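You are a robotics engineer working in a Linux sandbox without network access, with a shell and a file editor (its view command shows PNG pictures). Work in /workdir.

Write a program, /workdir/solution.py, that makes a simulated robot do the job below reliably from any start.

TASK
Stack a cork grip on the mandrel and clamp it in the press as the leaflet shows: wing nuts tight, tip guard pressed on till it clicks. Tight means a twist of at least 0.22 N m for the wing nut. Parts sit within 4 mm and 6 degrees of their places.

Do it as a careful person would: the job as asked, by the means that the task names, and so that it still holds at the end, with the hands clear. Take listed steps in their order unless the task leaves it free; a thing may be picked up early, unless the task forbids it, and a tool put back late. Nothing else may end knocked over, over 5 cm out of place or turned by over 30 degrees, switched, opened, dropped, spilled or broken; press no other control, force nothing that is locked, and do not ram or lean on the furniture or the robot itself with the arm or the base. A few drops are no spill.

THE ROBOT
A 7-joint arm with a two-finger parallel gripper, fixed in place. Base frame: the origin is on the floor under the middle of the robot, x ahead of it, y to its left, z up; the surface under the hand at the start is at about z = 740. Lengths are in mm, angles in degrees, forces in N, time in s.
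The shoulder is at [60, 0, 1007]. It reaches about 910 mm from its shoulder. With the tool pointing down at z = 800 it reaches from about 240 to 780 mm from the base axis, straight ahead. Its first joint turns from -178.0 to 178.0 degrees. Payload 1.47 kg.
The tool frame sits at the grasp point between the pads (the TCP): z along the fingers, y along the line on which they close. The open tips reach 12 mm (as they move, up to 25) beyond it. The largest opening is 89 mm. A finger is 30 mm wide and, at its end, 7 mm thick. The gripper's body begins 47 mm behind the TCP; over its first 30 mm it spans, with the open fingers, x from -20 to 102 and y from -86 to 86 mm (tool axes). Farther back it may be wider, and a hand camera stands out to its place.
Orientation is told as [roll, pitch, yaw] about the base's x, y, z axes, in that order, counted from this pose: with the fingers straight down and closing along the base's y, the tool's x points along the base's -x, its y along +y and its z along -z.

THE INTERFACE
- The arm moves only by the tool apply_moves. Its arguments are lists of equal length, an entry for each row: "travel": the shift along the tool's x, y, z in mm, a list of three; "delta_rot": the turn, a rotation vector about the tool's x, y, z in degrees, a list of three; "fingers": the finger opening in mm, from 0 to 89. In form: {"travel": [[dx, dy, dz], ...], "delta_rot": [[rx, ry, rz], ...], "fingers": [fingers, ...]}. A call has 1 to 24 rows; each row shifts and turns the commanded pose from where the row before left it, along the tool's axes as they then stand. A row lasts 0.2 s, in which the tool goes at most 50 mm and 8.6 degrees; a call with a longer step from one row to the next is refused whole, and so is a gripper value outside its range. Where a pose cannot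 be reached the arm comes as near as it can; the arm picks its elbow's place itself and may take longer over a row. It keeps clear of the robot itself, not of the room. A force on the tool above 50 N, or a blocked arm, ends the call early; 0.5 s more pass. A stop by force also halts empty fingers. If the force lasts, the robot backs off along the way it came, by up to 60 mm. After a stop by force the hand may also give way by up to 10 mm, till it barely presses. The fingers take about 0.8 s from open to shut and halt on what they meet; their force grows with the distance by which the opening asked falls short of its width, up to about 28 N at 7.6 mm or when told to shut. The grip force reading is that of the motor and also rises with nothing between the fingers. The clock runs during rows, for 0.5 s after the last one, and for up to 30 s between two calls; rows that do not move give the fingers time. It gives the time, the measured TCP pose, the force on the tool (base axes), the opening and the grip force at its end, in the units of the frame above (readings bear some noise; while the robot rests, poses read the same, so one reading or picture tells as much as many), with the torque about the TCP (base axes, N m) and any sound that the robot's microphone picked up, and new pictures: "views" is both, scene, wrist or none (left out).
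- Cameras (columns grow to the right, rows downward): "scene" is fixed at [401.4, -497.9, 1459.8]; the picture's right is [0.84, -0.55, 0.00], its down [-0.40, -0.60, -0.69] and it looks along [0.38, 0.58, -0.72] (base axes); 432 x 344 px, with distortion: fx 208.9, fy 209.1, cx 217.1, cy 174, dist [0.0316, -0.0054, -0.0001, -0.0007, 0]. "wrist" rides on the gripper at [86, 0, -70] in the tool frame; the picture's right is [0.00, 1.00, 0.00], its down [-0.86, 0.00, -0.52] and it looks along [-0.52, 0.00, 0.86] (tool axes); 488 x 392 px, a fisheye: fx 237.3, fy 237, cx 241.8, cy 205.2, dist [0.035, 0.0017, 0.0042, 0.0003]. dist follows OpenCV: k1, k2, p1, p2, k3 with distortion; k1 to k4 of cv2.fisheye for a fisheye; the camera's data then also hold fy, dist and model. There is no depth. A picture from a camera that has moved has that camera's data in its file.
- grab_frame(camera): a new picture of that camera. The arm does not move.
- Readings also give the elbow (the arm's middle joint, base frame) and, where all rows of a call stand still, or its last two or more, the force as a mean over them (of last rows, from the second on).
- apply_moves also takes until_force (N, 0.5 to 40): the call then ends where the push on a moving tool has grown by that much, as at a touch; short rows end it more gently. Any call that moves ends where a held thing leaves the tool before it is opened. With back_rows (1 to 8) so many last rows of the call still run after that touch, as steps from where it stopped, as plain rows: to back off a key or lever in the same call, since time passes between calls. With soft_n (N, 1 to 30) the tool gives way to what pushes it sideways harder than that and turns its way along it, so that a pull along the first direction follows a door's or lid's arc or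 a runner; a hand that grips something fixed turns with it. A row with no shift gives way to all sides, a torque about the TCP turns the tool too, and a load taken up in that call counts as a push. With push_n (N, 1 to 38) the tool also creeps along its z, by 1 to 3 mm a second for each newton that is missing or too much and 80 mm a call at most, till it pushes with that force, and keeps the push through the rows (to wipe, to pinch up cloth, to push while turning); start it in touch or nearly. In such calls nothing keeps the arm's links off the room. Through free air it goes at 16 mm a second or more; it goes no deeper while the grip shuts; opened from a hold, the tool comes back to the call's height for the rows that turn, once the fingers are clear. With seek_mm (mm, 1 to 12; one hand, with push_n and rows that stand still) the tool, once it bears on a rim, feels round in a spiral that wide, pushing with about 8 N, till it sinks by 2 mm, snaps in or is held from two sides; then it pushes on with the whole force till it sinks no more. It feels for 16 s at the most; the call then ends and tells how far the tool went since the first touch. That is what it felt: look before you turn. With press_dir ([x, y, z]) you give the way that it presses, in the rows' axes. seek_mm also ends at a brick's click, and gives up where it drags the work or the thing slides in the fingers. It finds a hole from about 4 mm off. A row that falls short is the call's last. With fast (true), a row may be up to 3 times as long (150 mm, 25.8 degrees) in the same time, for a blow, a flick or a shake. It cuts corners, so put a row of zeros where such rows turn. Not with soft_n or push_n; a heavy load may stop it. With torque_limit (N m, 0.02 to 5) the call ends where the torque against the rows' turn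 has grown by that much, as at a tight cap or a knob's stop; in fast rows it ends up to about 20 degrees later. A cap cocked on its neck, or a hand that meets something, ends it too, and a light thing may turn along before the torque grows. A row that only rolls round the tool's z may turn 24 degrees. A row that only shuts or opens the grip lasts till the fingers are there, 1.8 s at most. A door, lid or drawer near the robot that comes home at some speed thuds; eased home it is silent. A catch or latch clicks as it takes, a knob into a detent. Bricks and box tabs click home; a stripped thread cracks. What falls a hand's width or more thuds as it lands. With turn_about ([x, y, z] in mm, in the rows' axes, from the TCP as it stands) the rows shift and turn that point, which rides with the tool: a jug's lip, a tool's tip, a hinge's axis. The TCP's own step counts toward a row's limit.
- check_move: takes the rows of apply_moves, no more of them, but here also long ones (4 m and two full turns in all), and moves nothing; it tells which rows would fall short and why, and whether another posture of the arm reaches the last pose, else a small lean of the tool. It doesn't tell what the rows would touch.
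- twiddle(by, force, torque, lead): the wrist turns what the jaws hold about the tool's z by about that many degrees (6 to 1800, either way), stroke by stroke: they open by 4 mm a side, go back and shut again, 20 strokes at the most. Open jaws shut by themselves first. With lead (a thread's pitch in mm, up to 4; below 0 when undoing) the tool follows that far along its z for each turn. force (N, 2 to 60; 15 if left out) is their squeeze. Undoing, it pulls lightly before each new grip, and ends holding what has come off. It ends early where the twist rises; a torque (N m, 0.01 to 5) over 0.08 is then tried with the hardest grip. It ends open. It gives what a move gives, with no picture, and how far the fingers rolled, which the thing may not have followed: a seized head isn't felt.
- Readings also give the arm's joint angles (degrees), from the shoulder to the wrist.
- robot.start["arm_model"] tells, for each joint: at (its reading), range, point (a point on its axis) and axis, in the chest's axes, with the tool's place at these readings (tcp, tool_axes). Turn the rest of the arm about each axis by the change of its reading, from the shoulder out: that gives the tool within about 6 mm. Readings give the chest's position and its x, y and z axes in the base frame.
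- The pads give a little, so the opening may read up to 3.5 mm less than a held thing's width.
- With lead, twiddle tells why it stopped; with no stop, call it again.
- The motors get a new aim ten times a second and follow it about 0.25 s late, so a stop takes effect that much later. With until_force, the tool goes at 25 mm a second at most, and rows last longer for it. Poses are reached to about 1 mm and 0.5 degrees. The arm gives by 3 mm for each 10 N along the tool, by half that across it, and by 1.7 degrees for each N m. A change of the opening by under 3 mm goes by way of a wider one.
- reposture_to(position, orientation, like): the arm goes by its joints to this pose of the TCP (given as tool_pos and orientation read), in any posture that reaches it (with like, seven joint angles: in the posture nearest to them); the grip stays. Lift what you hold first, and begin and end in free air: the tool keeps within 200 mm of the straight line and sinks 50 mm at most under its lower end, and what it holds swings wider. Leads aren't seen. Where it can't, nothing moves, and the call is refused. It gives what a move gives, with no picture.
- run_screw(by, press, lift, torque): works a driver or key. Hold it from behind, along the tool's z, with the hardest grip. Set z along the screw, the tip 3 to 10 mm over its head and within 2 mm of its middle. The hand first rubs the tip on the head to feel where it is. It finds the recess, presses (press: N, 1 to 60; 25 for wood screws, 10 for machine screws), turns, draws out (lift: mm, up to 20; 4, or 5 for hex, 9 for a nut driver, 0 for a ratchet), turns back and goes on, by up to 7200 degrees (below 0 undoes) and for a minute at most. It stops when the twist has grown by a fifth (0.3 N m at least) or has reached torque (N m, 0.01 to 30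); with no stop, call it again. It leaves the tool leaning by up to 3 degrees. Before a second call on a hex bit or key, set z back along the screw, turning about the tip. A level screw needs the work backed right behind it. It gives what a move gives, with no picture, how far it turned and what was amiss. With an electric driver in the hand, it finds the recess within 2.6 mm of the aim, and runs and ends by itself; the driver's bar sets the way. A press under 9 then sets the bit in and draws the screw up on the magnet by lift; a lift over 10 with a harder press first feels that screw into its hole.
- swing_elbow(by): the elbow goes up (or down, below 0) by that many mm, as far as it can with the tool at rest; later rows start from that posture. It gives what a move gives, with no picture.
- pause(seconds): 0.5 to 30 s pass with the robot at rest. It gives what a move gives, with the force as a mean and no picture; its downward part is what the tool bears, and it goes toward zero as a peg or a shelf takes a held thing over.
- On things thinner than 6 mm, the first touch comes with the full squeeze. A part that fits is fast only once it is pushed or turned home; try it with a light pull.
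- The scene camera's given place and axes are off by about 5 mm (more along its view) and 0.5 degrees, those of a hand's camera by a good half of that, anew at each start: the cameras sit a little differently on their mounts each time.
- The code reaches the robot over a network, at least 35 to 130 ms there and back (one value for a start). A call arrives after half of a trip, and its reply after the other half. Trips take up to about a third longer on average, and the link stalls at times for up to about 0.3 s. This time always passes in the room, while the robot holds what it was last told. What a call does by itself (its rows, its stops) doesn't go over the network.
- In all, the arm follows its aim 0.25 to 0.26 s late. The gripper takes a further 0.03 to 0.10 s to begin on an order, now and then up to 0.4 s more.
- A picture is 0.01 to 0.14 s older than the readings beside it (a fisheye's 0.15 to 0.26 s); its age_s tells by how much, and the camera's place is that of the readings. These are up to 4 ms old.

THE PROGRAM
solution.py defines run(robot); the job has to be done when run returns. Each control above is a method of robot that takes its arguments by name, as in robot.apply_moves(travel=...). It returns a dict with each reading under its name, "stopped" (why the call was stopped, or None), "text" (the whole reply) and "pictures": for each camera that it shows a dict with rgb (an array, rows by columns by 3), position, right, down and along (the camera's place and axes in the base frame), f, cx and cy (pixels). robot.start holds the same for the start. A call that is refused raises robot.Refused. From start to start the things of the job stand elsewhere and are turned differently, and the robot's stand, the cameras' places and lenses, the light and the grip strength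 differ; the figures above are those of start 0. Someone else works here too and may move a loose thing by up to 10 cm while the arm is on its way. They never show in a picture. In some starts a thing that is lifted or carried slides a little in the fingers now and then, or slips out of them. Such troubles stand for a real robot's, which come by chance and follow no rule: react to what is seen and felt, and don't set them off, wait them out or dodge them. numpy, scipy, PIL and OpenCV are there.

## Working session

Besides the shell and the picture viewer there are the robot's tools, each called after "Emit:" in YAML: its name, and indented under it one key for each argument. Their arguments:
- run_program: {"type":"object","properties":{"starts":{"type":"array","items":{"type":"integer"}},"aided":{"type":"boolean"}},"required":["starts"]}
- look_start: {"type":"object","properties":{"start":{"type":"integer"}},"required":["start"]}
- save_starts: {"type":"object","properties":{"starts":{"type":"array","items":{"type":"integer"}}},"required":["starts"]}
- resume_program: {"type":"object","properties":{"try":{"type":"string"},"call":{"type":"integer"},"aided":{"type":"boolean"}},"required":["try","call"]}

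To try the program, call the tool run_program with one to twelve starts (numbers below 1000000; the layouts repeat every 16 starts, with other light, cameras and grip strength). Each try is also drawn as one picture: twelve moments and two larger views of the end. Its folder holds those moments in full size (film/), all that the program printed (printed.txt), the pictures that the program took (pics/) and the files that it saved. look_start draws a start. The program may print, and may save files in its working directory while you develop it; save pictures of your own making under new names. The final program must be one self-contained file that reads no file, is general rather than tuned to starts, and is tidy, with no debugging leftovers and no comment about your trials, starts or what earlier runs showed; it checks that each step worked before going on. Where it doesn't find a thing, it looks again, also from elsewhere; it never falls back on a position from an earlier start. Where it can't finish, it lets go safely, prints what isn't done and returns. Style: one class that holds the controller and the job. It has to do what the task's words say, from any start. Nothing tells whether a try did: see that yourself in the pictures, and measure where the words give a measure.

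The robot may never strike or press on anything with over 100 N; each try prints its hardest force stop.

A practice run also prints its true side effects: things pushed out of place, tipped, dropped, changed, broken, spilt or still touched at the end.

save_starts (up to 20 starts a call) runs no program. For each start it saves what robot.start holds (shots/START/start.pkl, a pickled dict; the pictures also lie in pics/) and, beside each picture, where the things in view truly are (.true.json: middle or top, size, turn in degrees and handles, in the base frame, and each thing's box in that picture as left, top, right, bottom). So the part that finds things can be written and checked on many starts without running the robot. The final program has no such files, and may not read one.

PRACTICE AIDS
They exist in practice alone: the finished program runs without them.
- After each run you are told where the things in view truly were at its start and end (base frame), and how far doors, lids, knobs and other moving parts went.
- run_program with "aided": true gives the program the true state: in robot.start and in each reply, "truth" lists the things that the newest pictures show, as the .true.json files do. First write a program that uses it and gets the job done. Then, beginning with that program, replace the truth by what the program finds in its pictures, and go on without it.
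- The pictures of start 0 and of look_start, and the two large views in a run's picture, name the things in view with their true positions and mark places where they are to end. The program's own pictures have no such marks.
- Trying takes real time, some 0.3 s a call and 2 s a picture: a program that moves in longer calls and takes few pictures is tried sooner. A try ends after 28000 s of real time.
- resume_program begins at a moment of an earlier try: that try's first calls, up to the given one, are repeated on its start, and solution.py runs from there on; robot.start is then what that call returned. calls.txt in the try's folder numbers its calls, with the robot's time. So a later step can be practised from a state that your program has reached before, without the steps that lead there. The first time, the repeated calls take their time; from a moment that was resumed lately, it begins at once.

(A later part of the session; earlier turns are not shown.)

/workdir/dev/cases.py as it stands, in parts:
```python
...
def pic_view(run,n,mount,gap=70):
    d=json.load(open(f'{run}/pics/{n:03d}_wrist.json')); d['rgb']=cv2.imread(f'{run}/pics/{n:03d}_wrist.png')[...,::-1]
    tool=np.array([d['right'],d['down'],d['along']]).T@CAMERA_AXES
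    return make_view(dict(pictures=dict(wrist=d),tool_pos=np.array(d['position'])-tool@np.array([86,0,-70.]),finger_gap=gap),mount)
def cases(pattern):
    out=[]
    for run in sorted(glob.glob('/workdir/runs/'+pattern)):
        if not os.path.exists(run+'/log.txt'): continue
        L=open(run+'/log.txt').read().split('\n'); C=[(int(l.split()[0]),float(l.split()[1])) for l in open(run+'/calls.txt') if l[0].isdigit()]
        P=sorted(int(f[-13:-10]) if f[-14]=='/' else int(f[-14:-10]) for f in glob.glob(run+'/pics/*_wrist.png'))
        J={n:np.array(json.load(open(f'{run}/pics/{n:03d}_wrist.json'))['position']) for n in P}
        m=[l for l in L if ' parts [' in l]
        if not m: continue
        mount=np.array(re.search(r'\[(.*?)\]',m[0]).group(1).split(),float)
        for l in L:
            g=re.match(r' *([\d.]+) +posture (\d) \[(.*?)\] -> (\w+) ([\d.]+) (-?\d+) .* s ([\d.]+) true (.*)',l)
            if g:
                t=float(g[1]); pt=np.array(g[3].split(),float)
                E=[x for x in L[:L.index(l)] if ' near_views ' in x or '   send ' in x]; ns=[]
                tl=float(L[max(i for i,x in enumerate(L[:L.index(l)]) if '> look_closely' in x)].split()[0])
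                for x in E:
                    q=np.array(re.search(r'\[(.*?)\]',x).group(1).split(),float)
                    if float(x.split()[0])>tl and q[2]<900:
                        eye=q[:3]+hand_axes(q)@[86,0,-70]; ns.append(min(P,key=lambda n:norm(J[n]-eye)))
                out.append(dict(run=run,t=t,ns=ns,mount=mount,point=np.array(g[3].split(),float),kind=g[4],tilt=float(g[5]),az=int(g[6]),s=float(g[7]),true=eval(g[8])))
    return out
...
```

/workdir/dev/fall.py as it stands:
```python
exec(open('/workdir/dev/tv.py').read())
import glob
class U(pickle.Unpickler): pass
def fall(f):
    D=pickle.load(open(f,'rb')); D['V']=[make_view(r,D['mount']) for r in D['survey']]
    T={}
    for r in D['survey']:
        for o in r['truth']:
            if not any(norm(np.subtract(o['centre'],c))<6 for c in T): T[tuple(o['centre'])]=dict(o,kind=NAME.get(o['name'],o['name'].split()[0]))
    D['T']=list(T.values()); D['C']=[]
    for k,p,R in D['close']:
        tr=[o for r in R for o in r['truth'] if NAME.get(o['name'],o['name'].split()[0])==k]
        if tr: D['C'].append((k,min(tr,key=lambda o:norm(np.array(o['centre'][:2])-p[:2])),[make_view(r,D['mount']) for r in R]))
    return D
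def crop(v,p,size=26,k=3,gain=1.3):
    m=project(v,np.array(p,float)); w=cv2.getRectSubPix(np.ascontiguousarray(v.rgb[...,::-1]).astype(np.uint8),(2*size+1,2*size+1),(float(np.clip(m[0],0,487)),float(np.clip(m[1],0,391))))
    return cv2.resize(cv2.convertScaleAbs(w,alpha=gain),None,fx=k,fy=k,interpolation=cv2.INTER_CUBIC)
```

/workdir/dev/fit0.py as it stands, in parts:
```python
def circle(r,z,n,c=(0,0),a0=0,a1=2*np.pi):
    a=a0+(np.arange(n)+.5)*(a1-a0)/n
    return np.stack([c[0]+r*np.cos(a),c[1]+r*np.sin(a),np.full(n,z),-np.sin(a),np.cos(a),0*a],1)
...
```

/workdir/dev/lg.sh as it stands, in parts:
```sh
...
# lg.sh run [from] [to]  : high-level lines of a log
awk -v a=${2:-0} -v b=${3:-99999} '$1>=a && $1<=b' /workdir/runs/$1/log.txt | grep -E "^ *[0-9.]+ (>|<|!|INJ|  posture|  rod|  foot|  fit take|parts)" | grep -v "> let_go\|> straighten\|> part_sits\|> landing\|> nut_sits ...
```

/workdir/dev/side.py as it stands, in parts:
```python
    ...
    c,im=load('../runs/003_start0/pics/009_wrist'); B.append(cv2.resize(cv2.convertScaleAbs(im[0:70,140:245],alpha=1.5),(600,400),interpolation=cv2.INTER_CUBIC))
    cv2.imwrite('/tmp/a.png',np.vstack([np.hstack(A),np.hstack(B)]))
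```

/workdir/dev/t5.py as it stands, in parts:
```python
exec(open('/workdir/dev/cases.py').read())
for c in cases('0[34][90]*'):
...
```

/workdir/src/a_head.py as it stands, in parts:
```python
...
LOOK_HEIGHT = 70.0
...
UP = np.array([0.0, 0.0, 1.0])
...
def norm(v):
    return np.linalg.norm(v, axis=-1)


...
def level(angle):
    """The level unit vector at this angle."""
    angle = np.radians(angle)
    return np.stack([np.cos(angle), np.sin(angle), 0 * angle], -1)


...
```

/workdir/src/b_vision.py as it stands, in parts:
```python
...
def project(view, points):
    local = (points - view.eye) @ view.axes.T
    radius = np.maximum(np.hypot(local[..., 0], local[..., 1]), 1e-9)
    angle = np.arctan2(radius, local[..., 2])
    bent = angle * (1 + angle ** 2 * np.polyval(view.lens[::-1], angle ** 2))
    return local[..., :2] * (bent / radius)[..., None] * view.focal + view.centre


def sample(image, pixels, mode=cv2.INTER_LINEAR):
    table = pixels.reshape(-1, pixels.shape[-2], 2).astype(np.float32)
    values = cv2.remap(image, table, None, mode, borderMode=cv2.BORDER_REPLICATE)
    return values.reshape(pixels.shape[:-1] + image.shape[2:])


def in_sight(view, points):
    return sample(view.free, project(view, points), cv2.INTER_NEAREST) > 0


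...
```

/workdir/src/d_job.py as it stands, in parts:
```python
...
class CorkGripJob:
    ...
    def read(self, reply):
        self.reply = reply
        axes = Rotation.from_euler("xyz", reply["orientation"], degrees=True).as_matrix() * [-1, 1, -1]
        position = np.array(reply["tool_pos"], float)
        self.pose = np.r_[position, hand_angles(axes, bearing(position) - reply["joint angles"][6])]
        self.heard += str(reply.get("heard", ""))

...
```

Emit:
run_program:
  starts: [116,117,118,119,120,121,122,123,124,125,126,127]

```text
start 116: the program ran to its end; ended at 672 s after 395 calls; force stops 0; side effects: none; picture: runs/043_start116/film.png
truly, at the start (base frame, mm): steel mandrel middle [731.0, 198.0, 851.0], turned 90.0 degrees; black cork ring middle [737.0, 54.0, 746.0], turned 54.0 degrees; red cork ring middle [609.0, 200.0, 746.0], turned 84.0 degrees; plain cork ring middle [705.0, 390.0, 746.0], turned 18.0 degrees; plain cork ring middle [501.0, -72.0, 746.0], turned 166.0 degrees; long cork ring middle [559.0, 409.0, 753.0], turned -69.0 degrees; green cork ring middle [540.0, 213.0, 746.0], turned 66.0 degrees; long cork ring middle [830.0, 320.0, 753.0], turned 61.0 degrees; plain cork ring middle [695.0, 298.0, 746.0], turned -13.0 degrees; red cork ring middle [585.0, -374.0, 746.0], turned 138.0 degrees; black cork ring middle [709.0, -29.0, 746.0], turned -108.0 degrees; press bar middle [692.0, -193.0, 747.0], turned 100.0 degrees; wing nut middle [494.0, 20.0, 750.0], turned -98.0 degrees; wing nut middle [528.0, -129.0, 750.0], turned 69.0 degrees; tip guard middle [620.0, -147.0, 749.0], turned 85.0 degrees
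truly, at the end (base frame, mm): long cork ring middle [600.0, 30.0, 828.0], turned -105.0 degrees; green cork ring middle [600.0, 30.0, 847.0], turned 49.0 degrees; long cork ring middle [600.0, 30.0, 866.0], turned 53.0 degrees; press bar middle [600.0, 29.0, 924.0], turned 90.0 degrees; wing nut middle [600.0, 90.0, 942.0], turned -126.0 degrees; wing nut middle [600.0, -30.0, 942.0], turned 7.0 degrees; tip guard middle [600.0, 29.0, 952.0], turned 100.0 degrees
Done: the grip is stacked and clamped, and the tip guard is on.

start 117: the program ran to its end; ended at 649 s after 383 calls; force stops 0; side effects: none; picture: runs/043_start117/film.png
truly, at the start (base frame, mm): steel mandrel middle [731.0, 98.0, 851.0], turned 90.0 degrees; black cork ring middle [494.0, 293.0, 746.0], turned 136.0 degrees; red cork ring middle [589.0, -390.0, 746.0], turned -65.0 degrees; plain cork ring middle [711.0, 209.0, 746.0], turned 126.0 degrees; plain cork ring middle [674.0, -176.0, 746.0], turned -110.0 degrees; long cork ring middle [639.0, 165.0, 753.0], turned 15.0 degrees; green cork ring middle [799.0, -84.0, 746.0], turned 0.0 degrees; long cork ring middle [735.0, -34.0, 753.0], turned -71.0 degrees; plain cork ring middle [499.0, 83.0, 746.0], turned -154.0 degrees; red cork ring middle [536.0, -294.0, 746.0], turned -171.0 degrees; black cork ring middle [788.0, 150.0, 746.0], turned -66.0 degrees; press bar middle [405.0, -162.0, 747.0], turned 133.0 degrees; wing nut middle [492.0, 17.0, 750.0], turned 110.0 degrees; wing nut middle [712.0, -117.0, 750.0], turned -58.0 degrees; tip guard middle [663.0, -114.0, 749.0], turned 137.0 degrees
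truly, at the end (base frame, mm): black cork ring middle [600.0, -70.0, 771.0], turned 99.0 degrees; plain cork ring middle [600.0, -70.0, 797.0], turned 93.0 degrees; plain cork ring middle [600.0, -70.0, 885.0], turned -96.0 degrees; long cork ring middle [600.0, -70.0, 828.0], turned 1.0 degrees; green cork ring middle [600.0, -70.0, 847.0], turned 43.0 degrees; long cork ring middle [600.0, -70.0, 866.0], turned -74.0 degrees; plain cork ring middle [600.0, -70.0, 809.0], turned -172.0 degrees; red cork ring middle [600.0, -70.0, 784.0], turned -136.0 degrees; press bar middle [600.0, -71.0, 924.0], turned 90.0 degrees; wing nut middle [600.0, -130.0, 942.0], turned 3.0 degrees; wing nut middle [600.0, -10.0, 942.0], turned 64.0 degrees; tip guard middle [600.0, -71.0, 952.0], turned 147.0 degrees
Done: the grip is stacked and clamped, and the tip guard is on.

start 118: the program ran to its end; ended at 643 s after 373 calls; force stops 0; side effects: none; picture: runs/043_start118/film.png
truly, at the start (base frame, mm): steel mandrel middle [731.0, 198.0, 851.0], turned 90.0 degrees; black cork ring middle [779.0, 76.0, 746.0], turned 164.0 degrees; red cork ring middle [418.0, 28.0, 746.0], turned -140.0 degrees; plain cork ring middle [529.0, -41.0, 746.0], turned 139.0 degrees; plain cork ring middle [482.0, 19.0, 746.0], turned 24.0 degrees; long cork ring middle [328.0, 239.0, 753.0], turned 63.0 degrees; green cork ring middle [635.0, -399.0, 746.0], turned 61.0 degrees; long cork ring middle [680.0, 351.0, 753.0], turned -70.0 degrees; plain cork ring middle [418.0, 159.0, 746.0], turned 41.0 degrees; red cork ring middle [703.0, -166.0, 746.0], turned -170.0 degrees; black cork ring middle [718.0, 106.0, 746.0], turned -94.0 degrees; press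 bar middle [433.0, -272.0, 747.0], turned 110.0 degrees; wing nut middle [564.0, 365.0, 750.0], turned 174.0 degrees; wing nut middle [688.0, -8.0, 750.0], turned 20.0 degrees; tip guard middle [534.0, -316.0, 749.0], turned -23.0 degrees
truly, at the end (base frame, mm): plain cork ring middle [600.0, 30.0, 809.0], turned 176.0 degrees; long cork ring middle [600.0, 30.0, 828.0], turned 26.0 degrees; green cork ring middle [600.0, 30.0, 847.0], turned 98.0 degrees; long cork ring middle [601.0, 30.0, 866.0], turned -107.0 degrees; press bar middle [600.0, 30.0, 924.0], turned 90.0 degrees; wing nut middle [600.0, 90.0, 942.0], turned -102.0 degrees; wing nut middle [600.0, -30.0, 942.0], turned -177.0 degrees; tip guard middle [601.0, 30.0, 952.0], turned 9.0 degrees
Done: the grip is stacked and clamped, and the tip guard is on.

start 119: the program ran to its end; ended at 666 s after 391 calls; force stops 0; side effects: none; picture: runs/043_start119/film.png
truly, at the start (base frame, mm): steel mandrel middle [731.0, 248.0, 851.0], turned 90.0 degrees; black cork ring middle [510.0, 84.0, 746.0], turned 156.0 degrees; red cork ring middle [511.0, 158.0, 746.0], turned 82.0 degrees; plain cork ring middle [569.0, 374.0, 746.0], turned -27.0 degrees; plain cork ring middle [522.0, 13.0, 746.0], turned 166.0 degrees; long cork ring middle [661.0, 252.0, 753.0], turned -159.0 degrees; green cork ring middle [791.0, 163.0, 746.0], turned 94.0 degrees; long cork ring middle [529.0, 218.0, 753.0], turned -38.0 degrees; plain cork ring middle [694.0, 152.0, 746.0], turned 44.0 degrees; red cork ring middle [462.0, -30.0, 746.0], turned -103.0 degrees; black cork ring middle [723.0, -29.0, 746.0], turned 62.0 degrees; press bar middle [520.0, -181.0, 747.0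], turned 89.0 degrees; wing nut middle [603.0, 287.0, 750.0], turned -139.0 degrees; wing nut middle [605.0, -70.0, 750.0], turned 157.0 degrees; tip guard middle [456.0, 127.0, 749.0], turned 141.0 degrees
truly, at the end (base frame, mm): red cork ring middle [600.0, 80.0, 784.0], turned 74.0 degrees; plain cork ring middle [600.0, 80.0, 809.0], turned -61.0 degrees; long cork ring middle [600.0, 80.0, 828.0], turned 179.0 degrees; green cork ring middle [600.0, 80.0, 847.0], turned 75.0 degrees; long cork ring middle [600.0, 80.0, 866.0], turned -61.0 degrees; plain cork ring middle [600.0, 80.0, 797.0], turned 32.0 degrees; black cork ring middle [600.0, 80.0, 771.0], turned 71.0 degrees; press bar middle [600.0, 79.0, 924.0], turned 90.0 degrees; wing nut middle [600.0, 140.0, 942.0], turned -94.0 degrees; wing nut middle [600.0, 20.0, 942.0], turned 7.0 degrees; tip guard middle [600.0, 80.0, 952.0], turned 126.0 degrees
Done: the grip is stacked and clamped, and the tip guard is on.

start 120: the program ran to its end; ended at 773 s after 426 calls; force stops 0; side effects: none; picture: runs/043_start120/film.png
truly, at the start (base frame, mm): steel mandrel middle [731.0, 198.0, 851.0], turned 90.0 degrees; black cork ring middle [562.0, 269.0, 746.0], turned 78.0 degrees; red cork ring middle [615.0, -367.0, 746.0], turned -162.0 degrees; plain cork ring middle [628.0, 293.0, 746.0], turned -74.0 degrees; plain cork ring middle [528.0, 59.0, 746.0], turned 166.0 degrees; long cork ring middle [512.0, -42.0, 753.0], turned -8.0 degrees; green cork ring middle [594.0, -245.0, 746.0], turned -55.0 degrees; long cork ring middle [650.0, 180.0, 753.0], turned 2.0 degrees; plain cork ring middle [764.0, 309.0, 746.0], turned -79.0 degrees; red cork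 ring middle [654.0, -243.0, 746.0], turned 149.0 degrees; black cork ring middle [540.0, 176.0, 746.0], turned -147.0 degrees; press bar middle [527.0, -301.0, 747.0], turned 92.0 degrees; wing nut middle [445.0, -195.0, 750.0], turned -142.0 degrees; tip guard middle [665.0, -331.0, 749.0], turned 94.0 degrees
truly, at the end (base frame, mm): plain cork ring middle [600.0, 30.0, 797.0], turned -115.0 degrees; long cork ring middle [600.0, 30.0, 866.0], turned 6.0 degrees; green cork ring middle [600.0, 30.0, 847.0], turned -34.0 degrees; long cork ring middle [600.0, 30.0, 828.0], turned -27.0 degrees; press bar middle [600.0, 29.0, 924.0], turned 90.0 degrees; wing nut middle [600.0, 90.0, 942.0], turned -118.0 degrees; wing nut middle [600.0, -30.0, 941.0], turned -21.0 degrees; tip guard middle [600.0, 30.0, 952.0], turned 121.0 degrees
red: the fingers closed to 0 mm at the red part
Done: the grip is stacked and clamped, and the tip guard is on.

start 121: the program ran to its end; ended at 731 s after 414 calls; force stops 0; side effects: none; picture: runs/043_start121/film.png
truly, at the start (base frame, mm): steel mandrel middle [731.0, 148.0, 851.0], turned 90.0 degrees; black cork ring middle [474.0, 299.0, 746.0], turned 47.0 degrees; red cork ring middle [736.0, -362.0, 746.0], turned 13.0 degrees; plain cork ring middle [474.0, -134.0, 746.0], turned 176.0 degrees; plain cork ring middle [418.0, 90.0, 746.0], turned 92.0 degrees; long cork ring middle [491.0, 195.0, 753.0], turned -9.0 degrees; green cork ring middle [536.0, -188.0, 746.0], turned -138.0 degrees; long cork ring middle [749.0, 40.0, 753.0], turned -118.0 degrees; plain cork ring middle [540.0, 383.0, 746.0], turned 88.0 degrees; red cork ring middle [652.0, -362.0, 746.0], turned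 119.0 degrees; black cork ring middle [806.0, -23.0, 746.0], turned 1.0 degrees; press bar middle [718.0, -139.0, 747.0], turned 66.0 degrees; wing nut middle [570.0, 171.0, 750.0], turned -53.0 degrees; wing nut middle [434.0, -444.0, 750.0], turned 137.0 degrees; tip guard middle [736.0, -25.0, 749.0], turned -42.0 degrees
truly, at the end (base frame, mm): black cork ring middle [600.0, -20.0, 771.0], turned 11.0 degrees; red cork ring middle [600.0, -20.0, 898.0], turned 42.0 degrees; plain cork ring middle [600.0, -20.0, 885.0], turned -160.0 degrees; plain cork ring middle [600.0, -20.0, 809.0], turned 68.0 degrees; long cork ring middle [600.0, -20.0, 828.0], turned -30.0 degrees; green cork ring middle [600.0, -20.0, 847.0], turned -121.0 degrees; long cork ring middle [600.0, -20.0, 866.0], turned -121.0 degrees; plain cork ring middle [600.0, -20.0, 797.0], turned 42.0 degrees; red cork ring middle [600.0, -20.0, 784.0], turned 142.0 degrees; press bar middle [600.0, -20.0, 924.0], turned 89.0 degrees; wing nut middle [600.0, -80.0, 941.0], turned -20.0 degrees; wing nut middle [600.0, 40.0, 942.0], turned -73.0 degrees; tip guard middle [601.0, -20.0, 952.0], turned -41.0 degrees
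plain: the fingers closed to 0 mm at the plain part
Done: the grip is stacked and clamped, and the tip guard is on.

start 122: the program ran to its end; ended at 732 s after 417 calls; force stops 0; side effects: none; picture: runs/043_start122/film.png
truly, at the start (base frame, mm): steel mandrel middle [731.0, 48.0, 851.0], turned 90.0 degrees; black cork ring middle [806.0, -78.0, 746.0], turned -10.0 degrees; red cork ring middle [663.0, -153.0, 746.0], turned 91.0 degrees; plain cork ring middle [804.0, 259.0, 746.0], turned 67.0 degrees; plain cork ring middle [754.0, -203.0, 746.0], turned 75.0 degrees; long cork ring middle [745.0, -32.0, 753.0], turned 55.0 degrees; green cork ring middle [400.0, -40.0, 746.0], turned 164.0 degrees; long cork ring middle [515.0, 15.0, 753.0], turned 2.0 degrees; plain cork ring middle [505.0, 116.0, 746.0], turned 155.0 degrees; red cork ring middle [471.0, -407.0, 746.0], turned 71.0 degrees; black cork ring middle [483.0, -86.0, 746.0], turned 140.0 degrees; press bar middle [431.0, -236.0, 747.0], turned -7.0 degrees; wing nut middle [591.0, 210.0, 750.0], turned -35.0 degrees; wing nut middle [578.0, -315.0, 750.0], turned 44.0 degrees; tip guard middle [504.0, -455.0, 749.0], turned -49.0 degrees
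truly, at the end (base frame, mm): plain cork ring middle [600.0, -120.0, 809.0], turned 89.0 degrees; long cork ring middle [600.0, -120.0, 866.0], turned 52.0 degrees; green cork ring middle [600.0, -120.0, 847.0], turned 156.0 degrees; long cork ring middle [600.0, -120.0, 828.0], turned -1.0 degrees; plain cork ring middle [600.0, -120.0, 797.0], turned 130.0 degrees; red cork ring middle [600.0, -120.0, 784.0], turned 95.0 degrees; black cork ring middle [600.0, -120.0, 771.0], turned 92.0 degrees; press bar middle [600.0, -120.0, 924.0], turned -90.0 degrees; wing nut middle [600.0, -60.0, 942.0], turned 49.0 degrees; wing nut middle [600.0, -180.0, 941.0], turned 148.0 degrees; tip guard middle [601.0, -120.0, 952.0], turned -9.0 degrees
nut: the fingers closed to 0 mm at the nut part
Done: the grip is stacked and clamped, and the tip guard is on.

start 123: the program ran to its end; ended at 748 s after 433 calls; force stops 0; side effects: none; picture: runs/043_start123/film.png
truly, at the start (base frame, mm): steel mandrel middle [731.0, 98.0, 851.0], turned 90.0 degrees; black cork ring middle [404.0, 17.0, 746.0], turned -104.0 degrees; red cork ring middle [725.0, -216.0, 746.0], turned 133.0 degrees; plain cork ring middle [530.0, -169.0, 746.0], turned 124.0 degrees; plain cork ring middle [484.0, -74.0, 746.0], turned 61.0 degrees; long cork ring middle [586.0, 246.0, 753.0], turned -139.0 degrees; green cork ring middle [498.0, 32.0, 746.0], turned 11.0 degrees; long cork ring middle [635.0, 131.0, 753.0], turned 112.0 degrees; red cork ring middle [518.0, -490.0, 746.0], turned -31.0 degrees; black cork ring middle [798.0, 180.0, 746.0], turned 13.0 degrees; press bar middle [644.0, -406.0, 747.0], turned 86.0 degrees; wing nut middle [726.0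, -59.0, 750.0], turned -128.0 degrees; wing nut middle [461.0, -392.0, 750.0], turned -81.0 degrees; tip guard middle [609.0, -245.0, 749.0], turned 99.0 degrees
truly, at the end (base frame, mm): black cork ring middle [600.0, -70.0, 771.0], turned -99.0 degrees; plain cork ring middle [600.0, -70.0, 797.0], turned 62.0 degrees; long cork ring middle [600.0, -70.0, 828.0], turned -177.0 degrees; green cork ring middle [600.0, -70.0, 847.0], turned 14.0 degrees; long cork ring middle [600.0, -70.0, 866.0], turned 113.0 degrees; plain cork ring middle [600.0, -70.0, 809.0], turned 56.0 degrees; red cork ring middle [600.0, -70.0, 784.0], turned 29.0 degrees; press bar middle [600.0, -71.0, 924.0], turned 90.0 degrees; wing nut middle [600.0, -130.0, 942.0], turned -9.0 degrees; wing nut middle [600.0, -10.0, 942.0], turned 49.0 degrees; tip guard middle [600.0, -70.0, 952.0], turned 121.0 degrees
plain: the fingers closed to 0 mm at the plain part
Done: the grip is stacked and clamped, and the tip guard is on.

start 124: the program ran to its end; ended at 698 s after 397 calls; force stops 0; side effects: none; picture: runs/043_start124/film.png
truly, at the start (base frame, mm): steel mandrel middle [781.0, 148.0, 851.0], turned 90.0 degrees; black cork ring middle [724.0, 269.0, 746.0], turned -137.0 degrees; red cork ring middle [782.0, -250.0, 746.0], turned -70.0 degrees; plain cork ring middle [547.0, -10.0, 746.0], turned -167.0 degrees; plain cork ring middle [731.0, -165.0, 746.0], turned -46.0 degrees; long cork ring middle [873.0, 235.0, 753.0], turned -176.0 degrees; green cork ring middle [610.0, -220.0, 746.0], turned -85.0 degrees; long cork ring middle [653.0, 185.0, 753.0], turned -129.0 degrees; plain cork ring middle [452.0, 20.0, 746.0], turned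 45.0 degrees; red cork ring middle [703.0, -306.0, 746.0], turned 113.0 degrees; black cork ring middle [673.0, 370.0, 746.0], turned -107.0 degrees; press bar middle [809.0, -86.0, 747.0], turned -91.0 degrees; wing nut middle [741.0, 78.0, 750.0], turned -151.0 degrees; wing nut middle [544.0, -279.0, 750.0], turned -157.0 degrees; tip guard middle [643.0, -365.0, 749.0], turned -135.0 degrees
truly, at the end (base frame, mm): black cork ring middle [650.0, -20.0, 771.0], turned -171.0 degrees; red cork ring middle [650.0, -20.0, 898.0], turned -46.0 degrees; plain cork ring middle [650.0, -20.0, 885.0], turned -130.0 degrees; plain cork ring middle [650.0, -20.0, 809.0], turned -37.0 degrees; long cork ring middle [650.0, -20.0, 866.0], turned 156.0 degrees; green cork ring middle [650.0, -20.0, 847.0], turned -71.0 degrees; long cork ring middle [650.0, -20.0, 828.0], turned -134.0 degrees; plain cork ring middle [650.0, -20.0, 797.0], turned 61.0 degrees; red cork ring middle [650.0, -20.0, 784.0], turned 121.0 degrees; press bar middle [650.0, -21.0, 924.0], turned 90.0 degrees; wing nut middle [650.0, 40.0, 942.0], turned -120.0 degrees; wing nut middle [650.0, -80.0, 941.0], turned -22.0 degrees; tip guard middle [651.0, -20.0, 952.0], turned -106.0 degrees
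Done: the grip is stacked and clamped, and the tip guard is on.

start 125: the program ran to its end; ended at 715 s after 405 calls; force stops 0; side effects: none; picture: runs/043_start125/film.png
truly, at the start (base frame, mm): steel mandrel middle [731.0, 48.0, 851.0], turned 90.0 degrees; black cork ring middle [529.0, -43.0, 746.0], turned 5.0 degrees; red cork ring middle [441.0, -410.0, 746.0], turned -82.0 degrees; plain cork ring middle [693.0, -82.0, 746.0], turned -29.0 degrees; plain cork ring middle [455.0, -475.0, 746.0], turned -75.0 degrees; long cork ring middle [774.0, 194.0, 753.0], turned 81.0 degrees; green cork ring middle [453.0, -281.0, 746.0], turned -174.0 degrees; long cork ring middle [712.0, 219.0, 753.0], turned -135.0 degrees; plain cork ring middle [462.0, 229.0, 746.0], turned -157.0 degrees; red cork ring middle [722.0, -178.0, 746.0], turned -47.0 degrees; black cork ring middle [662.0, 42.0, 746.0], turned 47.0 degrees; press bar middle [588.0, -312.0, 747.0], turned 7.0 degrees; wing nut middle [885.0, 66.0, 750.0], turned -65.0 degrees; wing nut middle [511.0, -422.0, 750.0], turned -74.0 degrees; tip guard middle [668.0, -390.0, 749.0], turned -111.0 degrees
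truly, at the end (base frame, mm): plain cork ring middle [600.0, -120.0, 809.0], turned -28.0 degrees; long cork ring middle [600.0, -120.0, 866.0], turned 88.0 degrees; green cork ring middle [600.0, -120.0, 847.0], turned -122.0 degrees; long cork ring middle [600.0, -120.0, 828.0], turned -155.0 degrees; plain cork ring middle [600.0, -120.0, 797.0], turned 171.0 degrees; red cork ring middle [600.0, -120.0, 784.0], turned -34.0 degrees; black cork ring middle [600.0, -120.0, 771.0], turned 50.0 degrees; press bar middle [601.0, -120.0, 924.0], turned 90.0 degrees; wing nut middle [600.0, -180.0, 941.0], turned 40.0 degrees; wing nut middle [600.0, -60.0, 942.0], turned 115.0 degrees; tip guard middle [600.0, -120.0, 952.0], turned -80.0 degrees
bar: the bar left the fingers
Done: the grip is stacked and clamped, and the tip guard is on.

start 126: the program ran to its end; ended at 773 s after 432 calls; force stops 0; side effects: none; picture: runs/043_start126/film.png
truly, at the start (base frame, mm): steel mandrel middle [731.0, -2.0, 851.0], turned 90.0 degrees; black cork ring middle [592.0, 73.0, 746.0], turned 132.0 degrees; red cork ring middle [426.0, -159.0, 746.0], turned 178.0 degrees; plain cork ring middle [882.0, 170.0, 746.0], turned -77.0 degrees; plain cork ring middle [362.0, -363.0, 746.0], turned -39.0 degrees; long cork ring middle [650.0, 183.0, 753.0], turned 178.0 degrees; green cork ring middle [476.0, -79.0, 746.0], turned -136.0 degrees; long cork ring middle [529.0, -219.0, 753.0], turned 85.0 degrees; plain cork ring middle [357.0, 29.0, 746.0], turned 98.0 degrees; red cork ring middle [673.0, -367.0, 746.0], turned 118.0 degrees; black cork ring middle [833.0, 33.0, 746.0], turned -175.0 degrees; press bar middle [818.0, -176.0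, 747.0], turned 2.0 degrees; wing nut middle [360.0, -70.0, 750.0], turned 98.0 degrees; wing nut middle [650.0, -286.0, 750.0], turned -172.0 degrees; tip guard middle [377.0, -457.0, 749.0], turned 108.0 degrees
truly, at the end (base frame, mm): steel mandrel middle [600.0, -170.0, 849.0], turned 90.0 degrees; black cork ring middle [600.0, -170.0, 771.0], turned 135.0 degrees; red cork ring middle [600.0, -170.0, 784.0], turned -175.0 degrees; plain cork ring middle [600.0, -170.0, 809.0], turned 16.0 degrees; long cork ring middle [600.0, -170.0, 828.0], turned 172.0 degrees; green cork ring middle [600.0, -170.0, 847.0], turned -137.0 degrees; long cork ring middle [600.0, -170.0, 866.0], turned -126.0 degrees; plain cork ring middle [600.0, -170.0, 797.0], turned 100.0 degrees; press bar middle [600.0, -170.0, 925.0], turned 90.0 degrees; wing nut middle [600.0, -230.0, 941.0], turned -19.0 degrees; wing nut middle [600.0, -110.0, 943.0], turned -46.0 degrees; tip guard middle [601.0, -171.0, 952.0], turned 159.0 degrees
red: the fingers closed to 0 mm at the red part
Done: the grip is stacked and clamped, and the tip guard is on.

start 127: the program ran to its end; ended at 682 s after 396 calls; force stops 0; side effects: none; picture: runs/043_start127/film.png
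truly, at the start (base frame, mm): steel mandrel middle [781.0, 98.0, 851.0], turned 90.0 degrees; black cork ring middle [821.0, -82.0, 746.0], turned 12.0 degrees; red cork ring middle [591.0, -212.0, 746.0], turned 45.0 degrees; plain cork ring middle [561.0, -17.0, 746.0], turned 14.0 degrees; plain cork ring middle [723.0, -240.0, 746.0], turned 29.0 degrees; long cork ring middle [522.0, 157.0, 753.0], turned 99.0 degrees; green cork ring middle [578.0, 78.0, 746.0], turned -38.0 degrees; long cork ring middle [763.0, 23.0, 753.0], turned 48.0 degrees; plain cork ring middle [807.0, 264.0, 746.0], turned -61.0 degrees; red cork ring middle [507.0, -433.0, 746.0], turned 93.0 degrees; black cork ring middle [521.0, -104.0, 746.0], turned 45.0 degrees; press bar middle [638.0, -388.0, 747.0], turned 65.0 degrees; wing nut middle [651.0, 253.0, 750.0], turned 58.0 degrees; wing nut middle [415.0, -281.0, 750.0], turned 136.0 degrees
truly, at the end (base frame, mm): steel mandrel middle [650.0, -70.0, 849.0], turned 91.0 degrees; red cork ring middle [650.0, -70.0, 898.0], turned 84.0 degrees; plain cork ring middle [650.0, -70.0, 809.0], turned -19.0 degrees; plain cork ring middle [650.0, -70.0, 797.0], turned 34.0 degrees; long cork ring middle [650.0, -70.0, 828.0], turned 71.0 degrees; green cork ring middle [650.0, -70.0, 847.0], turned -40.0 degrees; long cork ring middle [650.0, -70.0, 866.0], turned 45.0 degrees; plain cork ring middle [650.0, -70.0, 885.0], turned -75.0 degrees; red cork ring middle [650.0, -70.0, 784.0], turned 142.0 degrees; black cork ring middle [650.0, -70.0, 771.0], turned 48.0 degrees; press bar middle [651.0, -70.0, 924.0], turned 90.0 degrees; wing nut middle [650.0, -130.0, 941.0], turned 162.0 degrees; wing nut middle [650.0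, -10.0, 942.0], turned -74.0 degrees; tip guard middle [651.0, -71.0, 952.0], turned -23.0 degrees
Done: the grip is stacked and clamped, and the tip guard is on.
```

```bash
cd /workdir; cp solution.py solution_ok_043.py; cp -r src src_043; cat runs/03[56]*/printed.txt | sort | uniq -c; ls runs/043_start120; head -5 runs/043_start120/calls.txt; grep -n "closed to 0" -B8 -A3 runs/042_start13/log.txt | sed 's/  */ /g; s/np.float64//g; s/array//g' | cut -c1-200 | head -30; grep -h "look_closely\|posture" runs/042_start13/log.txt | sed 's/  */ /g; s/np.float64//g; s/array//g' | cut -c1-200 | head -8
```

```text
     13 Done: the grip is stacked and clamped, and the tip guard is on.
      1 Stopped (gave up at: long). Not done: long, plain, red, black, bar, nut, nut, tightening, guard.
      2 Stopped (gave up at: mandrel). Not done: mandrel, black, red, plain, plain, long, green, long, plain, red, black, bar, nut, nut, tightening, guard.
      2 bar: the bar left the fingers
      1 green: the green left the fingers
      2 long: the fingers closed to 0 mm at the long part
      1 long: the long left the fingers
     10 long: the long part is no longer where it was
      1 mandrel: the mandrel does not go into the hole
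     12 mandrel: the mandrel is not in its holder
      2 mandrel: the mandrel left the fingers
      1 nut: the nut left the fingers
      1 plain: the fingers closed to 0 mm at the plain part
      1 plain: the plain left the fingers
      1 red: the fingers closed to 0 mm at the red part
calls.txt
film
film.png
pics
printed.txt
solution.py
1 3.5 s reposture_to
2 5.1 s apply_moves
3 6.3 s apply_moves
4 8.7 s apply_moves
5 11.2 s apply_moves
257- 415.7 take 8 [ 689. 209. 1009.7 17. -0.2 0.2] err [ 0.9 -2.3 -0.3 -0.1 -0.2 0.2] F [0.3, 0.3, -0.4] Tz 0.01 gap 45.5 j [26, 47, -20] 
258- 417.5 take 6 [713.5 220.4 841.9 17.1 0.1 0.2] err [ 1.3 1. 2.4 -0. 0.1 0.2] F [-0.9, -0.2, -0.7] Tz -0.01 gap 45.5 j [29, 55, -20] 
259- 417.5 fit take long [711.9 219.1 740. ] d [-0.3 -0.3 0. ] [0. 0. 0.] s 0.89 true ([712.0, 219.0, 753.0], [740.0, 765.0], -135.0, 0)
260- 419.2 take 1 [710.8 221.9 797.3 17. -0.1 -0.1] err [-1.1 2.8 -0.2 -0.1 -0.1 -0.1] F [0.3, -0.1, -0.5] Tz 0.0 gap 45.5 j [30, 57, -19] 
261- 421.0 take 6 [712. 220.3 768.6 17. -0.2 -0.1] err [ 0.1 1.2 -0.9 -0.1 -0.2 -0.1] F [-0.4, 0.0, -0.4] Tz 0.0 gap 45.5 j [29, 60, -19] 
262- 422.6 take 1 [711. 219.3 768.2 17. -0.1 -0.1] err [-0.9 0.2 -1.3 -0.1 -0.1 -0.1] F [-0.1, 0.0, 0.3] Tz -0.01 gap 45.5 j [29, 59, -19] 
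263- 423.9 take 1 [710.8 219.3 767.9 17.5 -0.1 -0.1] err [-0.8 0.1 -1.2 0.4 -0.1 -0.1] F [-0.1, 0.2, -0.8] Tz -0.01 gap 0.0 j [29, 59, -19] 
264- 425.1 take 1 [710.8 219.3 767.8 17. -0.1 -0.1] err [-0.8 0.1 -1.3 -0.1 -0.1 -0.1] F [0.5, -0.1, 0.3] Tz -0.02 gap 45.3 j [29, 59, -19] 
265: 425.1 ! take the fingers closed to 0 mm at the long part
266- 425.1 > let_go real 388
267- 427.1 let_go 7 [ 687.8 211.6 1008.2 17. -0.1 -0.2] err [-0.2 0.4 -1.8 -0.1 -0.1 -0.2] F [1.1, -0.1, 0.1] Tz 0.0 gap 45.3 j [27, 46, -19] 
268- 428.2 let_go 1 [ 688. 211.3 1010.4 17.3 0.1 -0. ] err [0. 0.1 0.4 0.2 0.1 0. ] F [0.6, 0.2, 0.4] Tz -0.03 gap 45.3 j [27, 46, -19] 
 327.9 > look_closely ('long', ([ 550.4, -127.7, 740. ])) real 313
 348.8 posture 3 [ 550.4 -127.7 740. ] -> plain 90.0 6 [ 545.4 -128.3 755.6] s 0.86 true ([545.0, -128.0, 756.0], [739.0, 772.0], 97.0, 90)
 457.6 > look_closely ('long', ([703. , 303.9, 740. ])) real 418
 490.5 posture 4 [703. 303.9 740. ] -> long 0.0 0 [703.5 303.2 752.7] s 0.69 true ([703.0, 304.0, 753.0], [740.0, 765.0], -126.0, 0)
 490.5 > look_closely ('long', ([ 551.1, -126.9, 740. ])) real 440
 520.3 posture 3 [ 551.1 -126.9 740. ] -> plain 90.0 6 [ 546. -128.3 755.6] s 0.81 true ([545.0, -128.0, 756.0], [739.0, 772.0], 97.0, 90)
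 570.4 > look_closely ('long', ([668.5, 164.7, 740. ])) real 502
 600.6 posture 4 [668.5 164.7 740. ] -> long 0.0 0 [669.3 164.4 752.7] s 0.80 true ([669.0, 165.0, 753.0], [740.0, 765.0], -111.0, 0)
```

View /workdir/runs/043_start120/film.png

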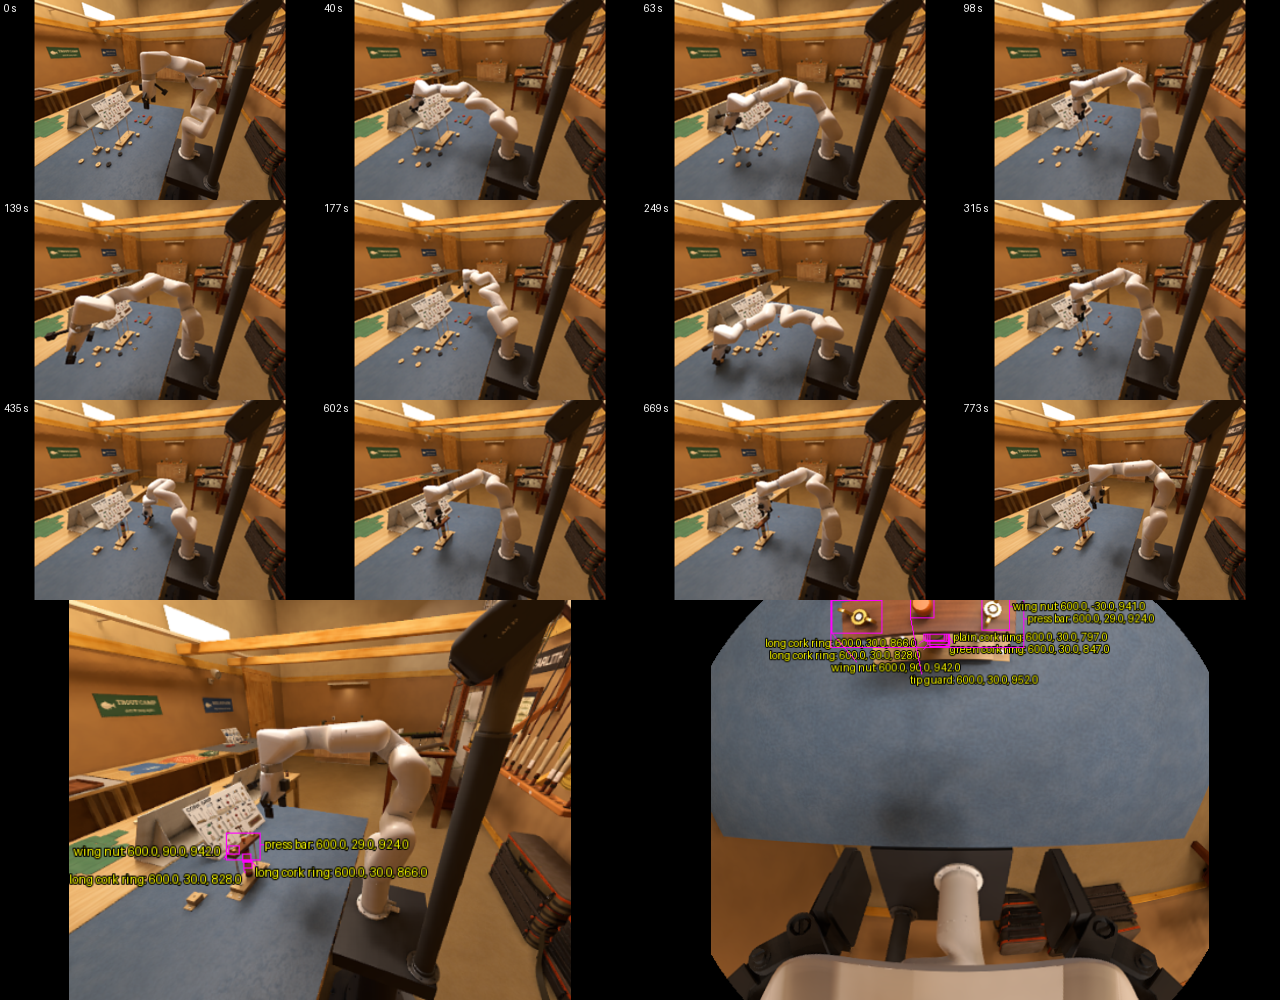

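```bash
cd /workdir && cat > dev/final_check.py <<'P'
exec(open('/workdir/dev/cases.py').read())
import sys
PY={0:(600,30),1:(600,-20),2:(600,30),3:(600,-20),4:(600,30),5:(600,-70),6:(600,30),7:(600,80),8:(600,30),9:(600,-20),10:(600,-120),11:(600,-70),12:(650,-20),13:(600,-120),14:(600,-170),15:(650,-70)}
tiles=[]
for run in sorted(glob.glob('/workdir/runs/'+sys.argv[1]+'_start*')):
    s=int(run.split('start')[1]); x,y=PY[s%16]; mid=np.array([x,y,850.])
    P=sorted(int(os.path.basename(f).split('_')[0]) for f in glob.glob(run+'/pics/*_wrist.png'))
    best=None
    for n in P[-4:]:
        v=pic_view(run,n,np.zeros(6),89)
        if in_sight(v,mid+np.array([[0,0,-70],[0,0,0],[0,0,60.]])).all():
            d=norm((v.eye-mid)[:2])
            if d>130 and v.eye[2]<900+norm((v.eye-mid)[:2])*1.3 and (best is None or d>best[0]): best=(d,v)
    if best is None:
        best=(0,pic_view(run,P[-1],np.zeros(6),89))
    v=best[1]; out=(v.eye-mid)*[1,1,0]; out/=norm(out); side=np.cross(UP,out)
    g=mid+np.linspace(125,-100,300)[:,None,None]*UP+np.linspace(-80,80,213)[None,:,None]*side
    im=np.clip(sample(v.rgb,project(v,g),cv2.INTER_CUBIC)[...,::-1]*1.3,0,255).astype(np.uint8).copy(); cv2.putText(im,str(s),(3,15),0,0.5,(255,255,255),1); tiles.append(im)
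while len(tiles)%6: tiles.append(tiles[0]*0)
cv2.imwrite('/tmp/a.png',np.vstack([np.hstack(tiles[i:i+6]) for i in range(0,len(tiles),6)]))
P
python3 dev/final_check.py 043
```

```text
(no output)
```

View /tmp/a.png

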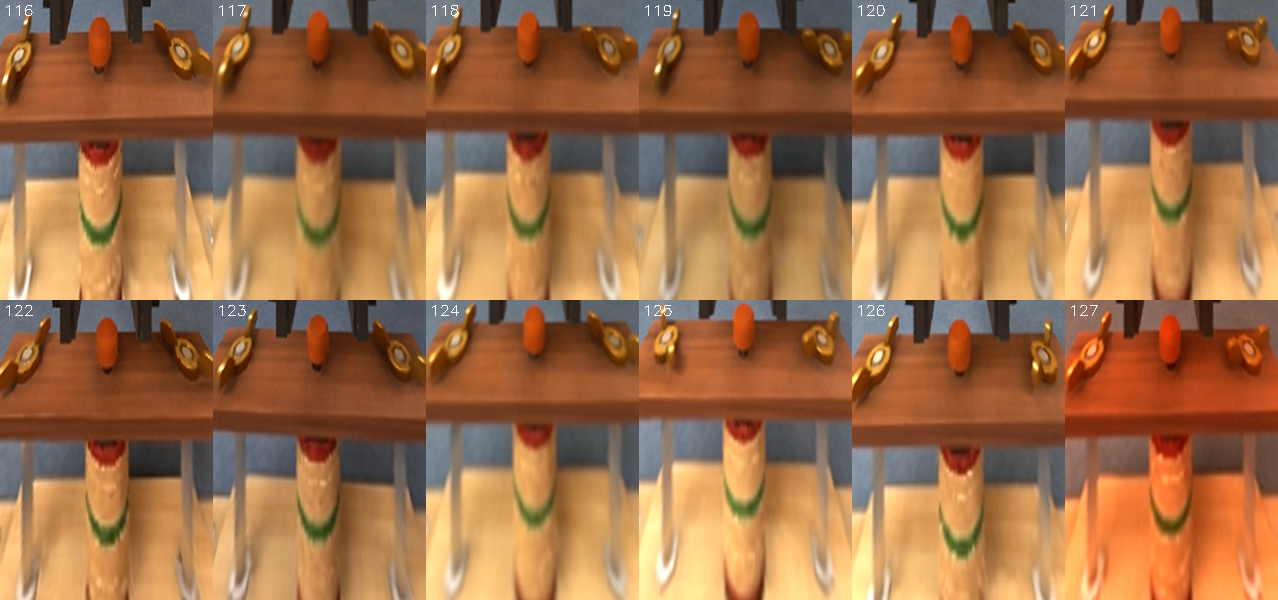

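```bash
cd /workdir && cat > dev/moved.py <<'P'
exec(open('/workdir/dev/cases.py').read())
import sys
tiles=[]
for run in sorted(glob.glob('/workdir/runs/'+sys.argv[1]+'_start*')):
    if 'closed to 0' not in open(run+'/printed.txt').read(): continue
    P=sorted(int(os.path.basename(f).split('_')[0]) for f in glob.glob(run+'/pics/*_wrist.png'))
    V=[pic_view(run,n,np.zeros(6),45) for n in P]; Z=[v.tcp[2] for v in V]
    for i in range(10,len(V)-12):
        if Z[i]<860 and all(z>985 and z<1040 for z in Z[i+1:i+10]) and Z[i+10]<880:
            v=V[i]; a=v.tcp+v.tool[:,2]*((v.tcp[2]-LOOK_HEIGHT-746)/-v.tool[2,2])-LOOK_HEIGHT*UP
            near=[w for w in V[i+10:i+14] if w.tcp[2]<880]; b=np.mean([w.tcp for w in near],0)
            print(run[-8:],'aimed',a[:2].round(),'found about',b[:2].round(),'moved',norm((a-b)[:2]).round())
            g=a+np.linspace(130,-130,200)[:,None,None]*[1,0,0]+np.linspace(130,-130,200)[None,:,None]*[0,1,0]
            w=min(V[i+1:i+10],key=lambda w:norm((w.eye-a)[:2])+1000*(not in_sight(w,a+60*level(np.arange(0,360,45))).all()))
            pair=[np.clip(sample(u.rgb,project(u,g))[...,::-1]*1.3,0,255).astype(np.uint8).copy() for u in (v,w)]
            for im in pair: cv2.circle(im,(100,100),20,(0,255,0),1)
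            cv2.putText(pair[0],run[-3:],(3,15),0,0.5,(255,255,255),1); tiles.append(np.vstack(pair))
cv2.imwrite('/tmp/a.png',np.hstack(tiles))
P
python3 dev/moved.py 043
```

```text
start120 aimed [ 618. -369.] found about [ 573. -447.] moved 90.0
start121 aimed [ 474. -135.] found about [ 390. -162.] moved 89.0
start122 aimed [ 577. -316.] found about [ 526. -340.] moved 56.0
start123 aimed [ 534. -167.] found about [ 523. -111.] moved 57.0
start126 aimed [ 427. -159.] found about [ 377. -147.] moved 51.0
```

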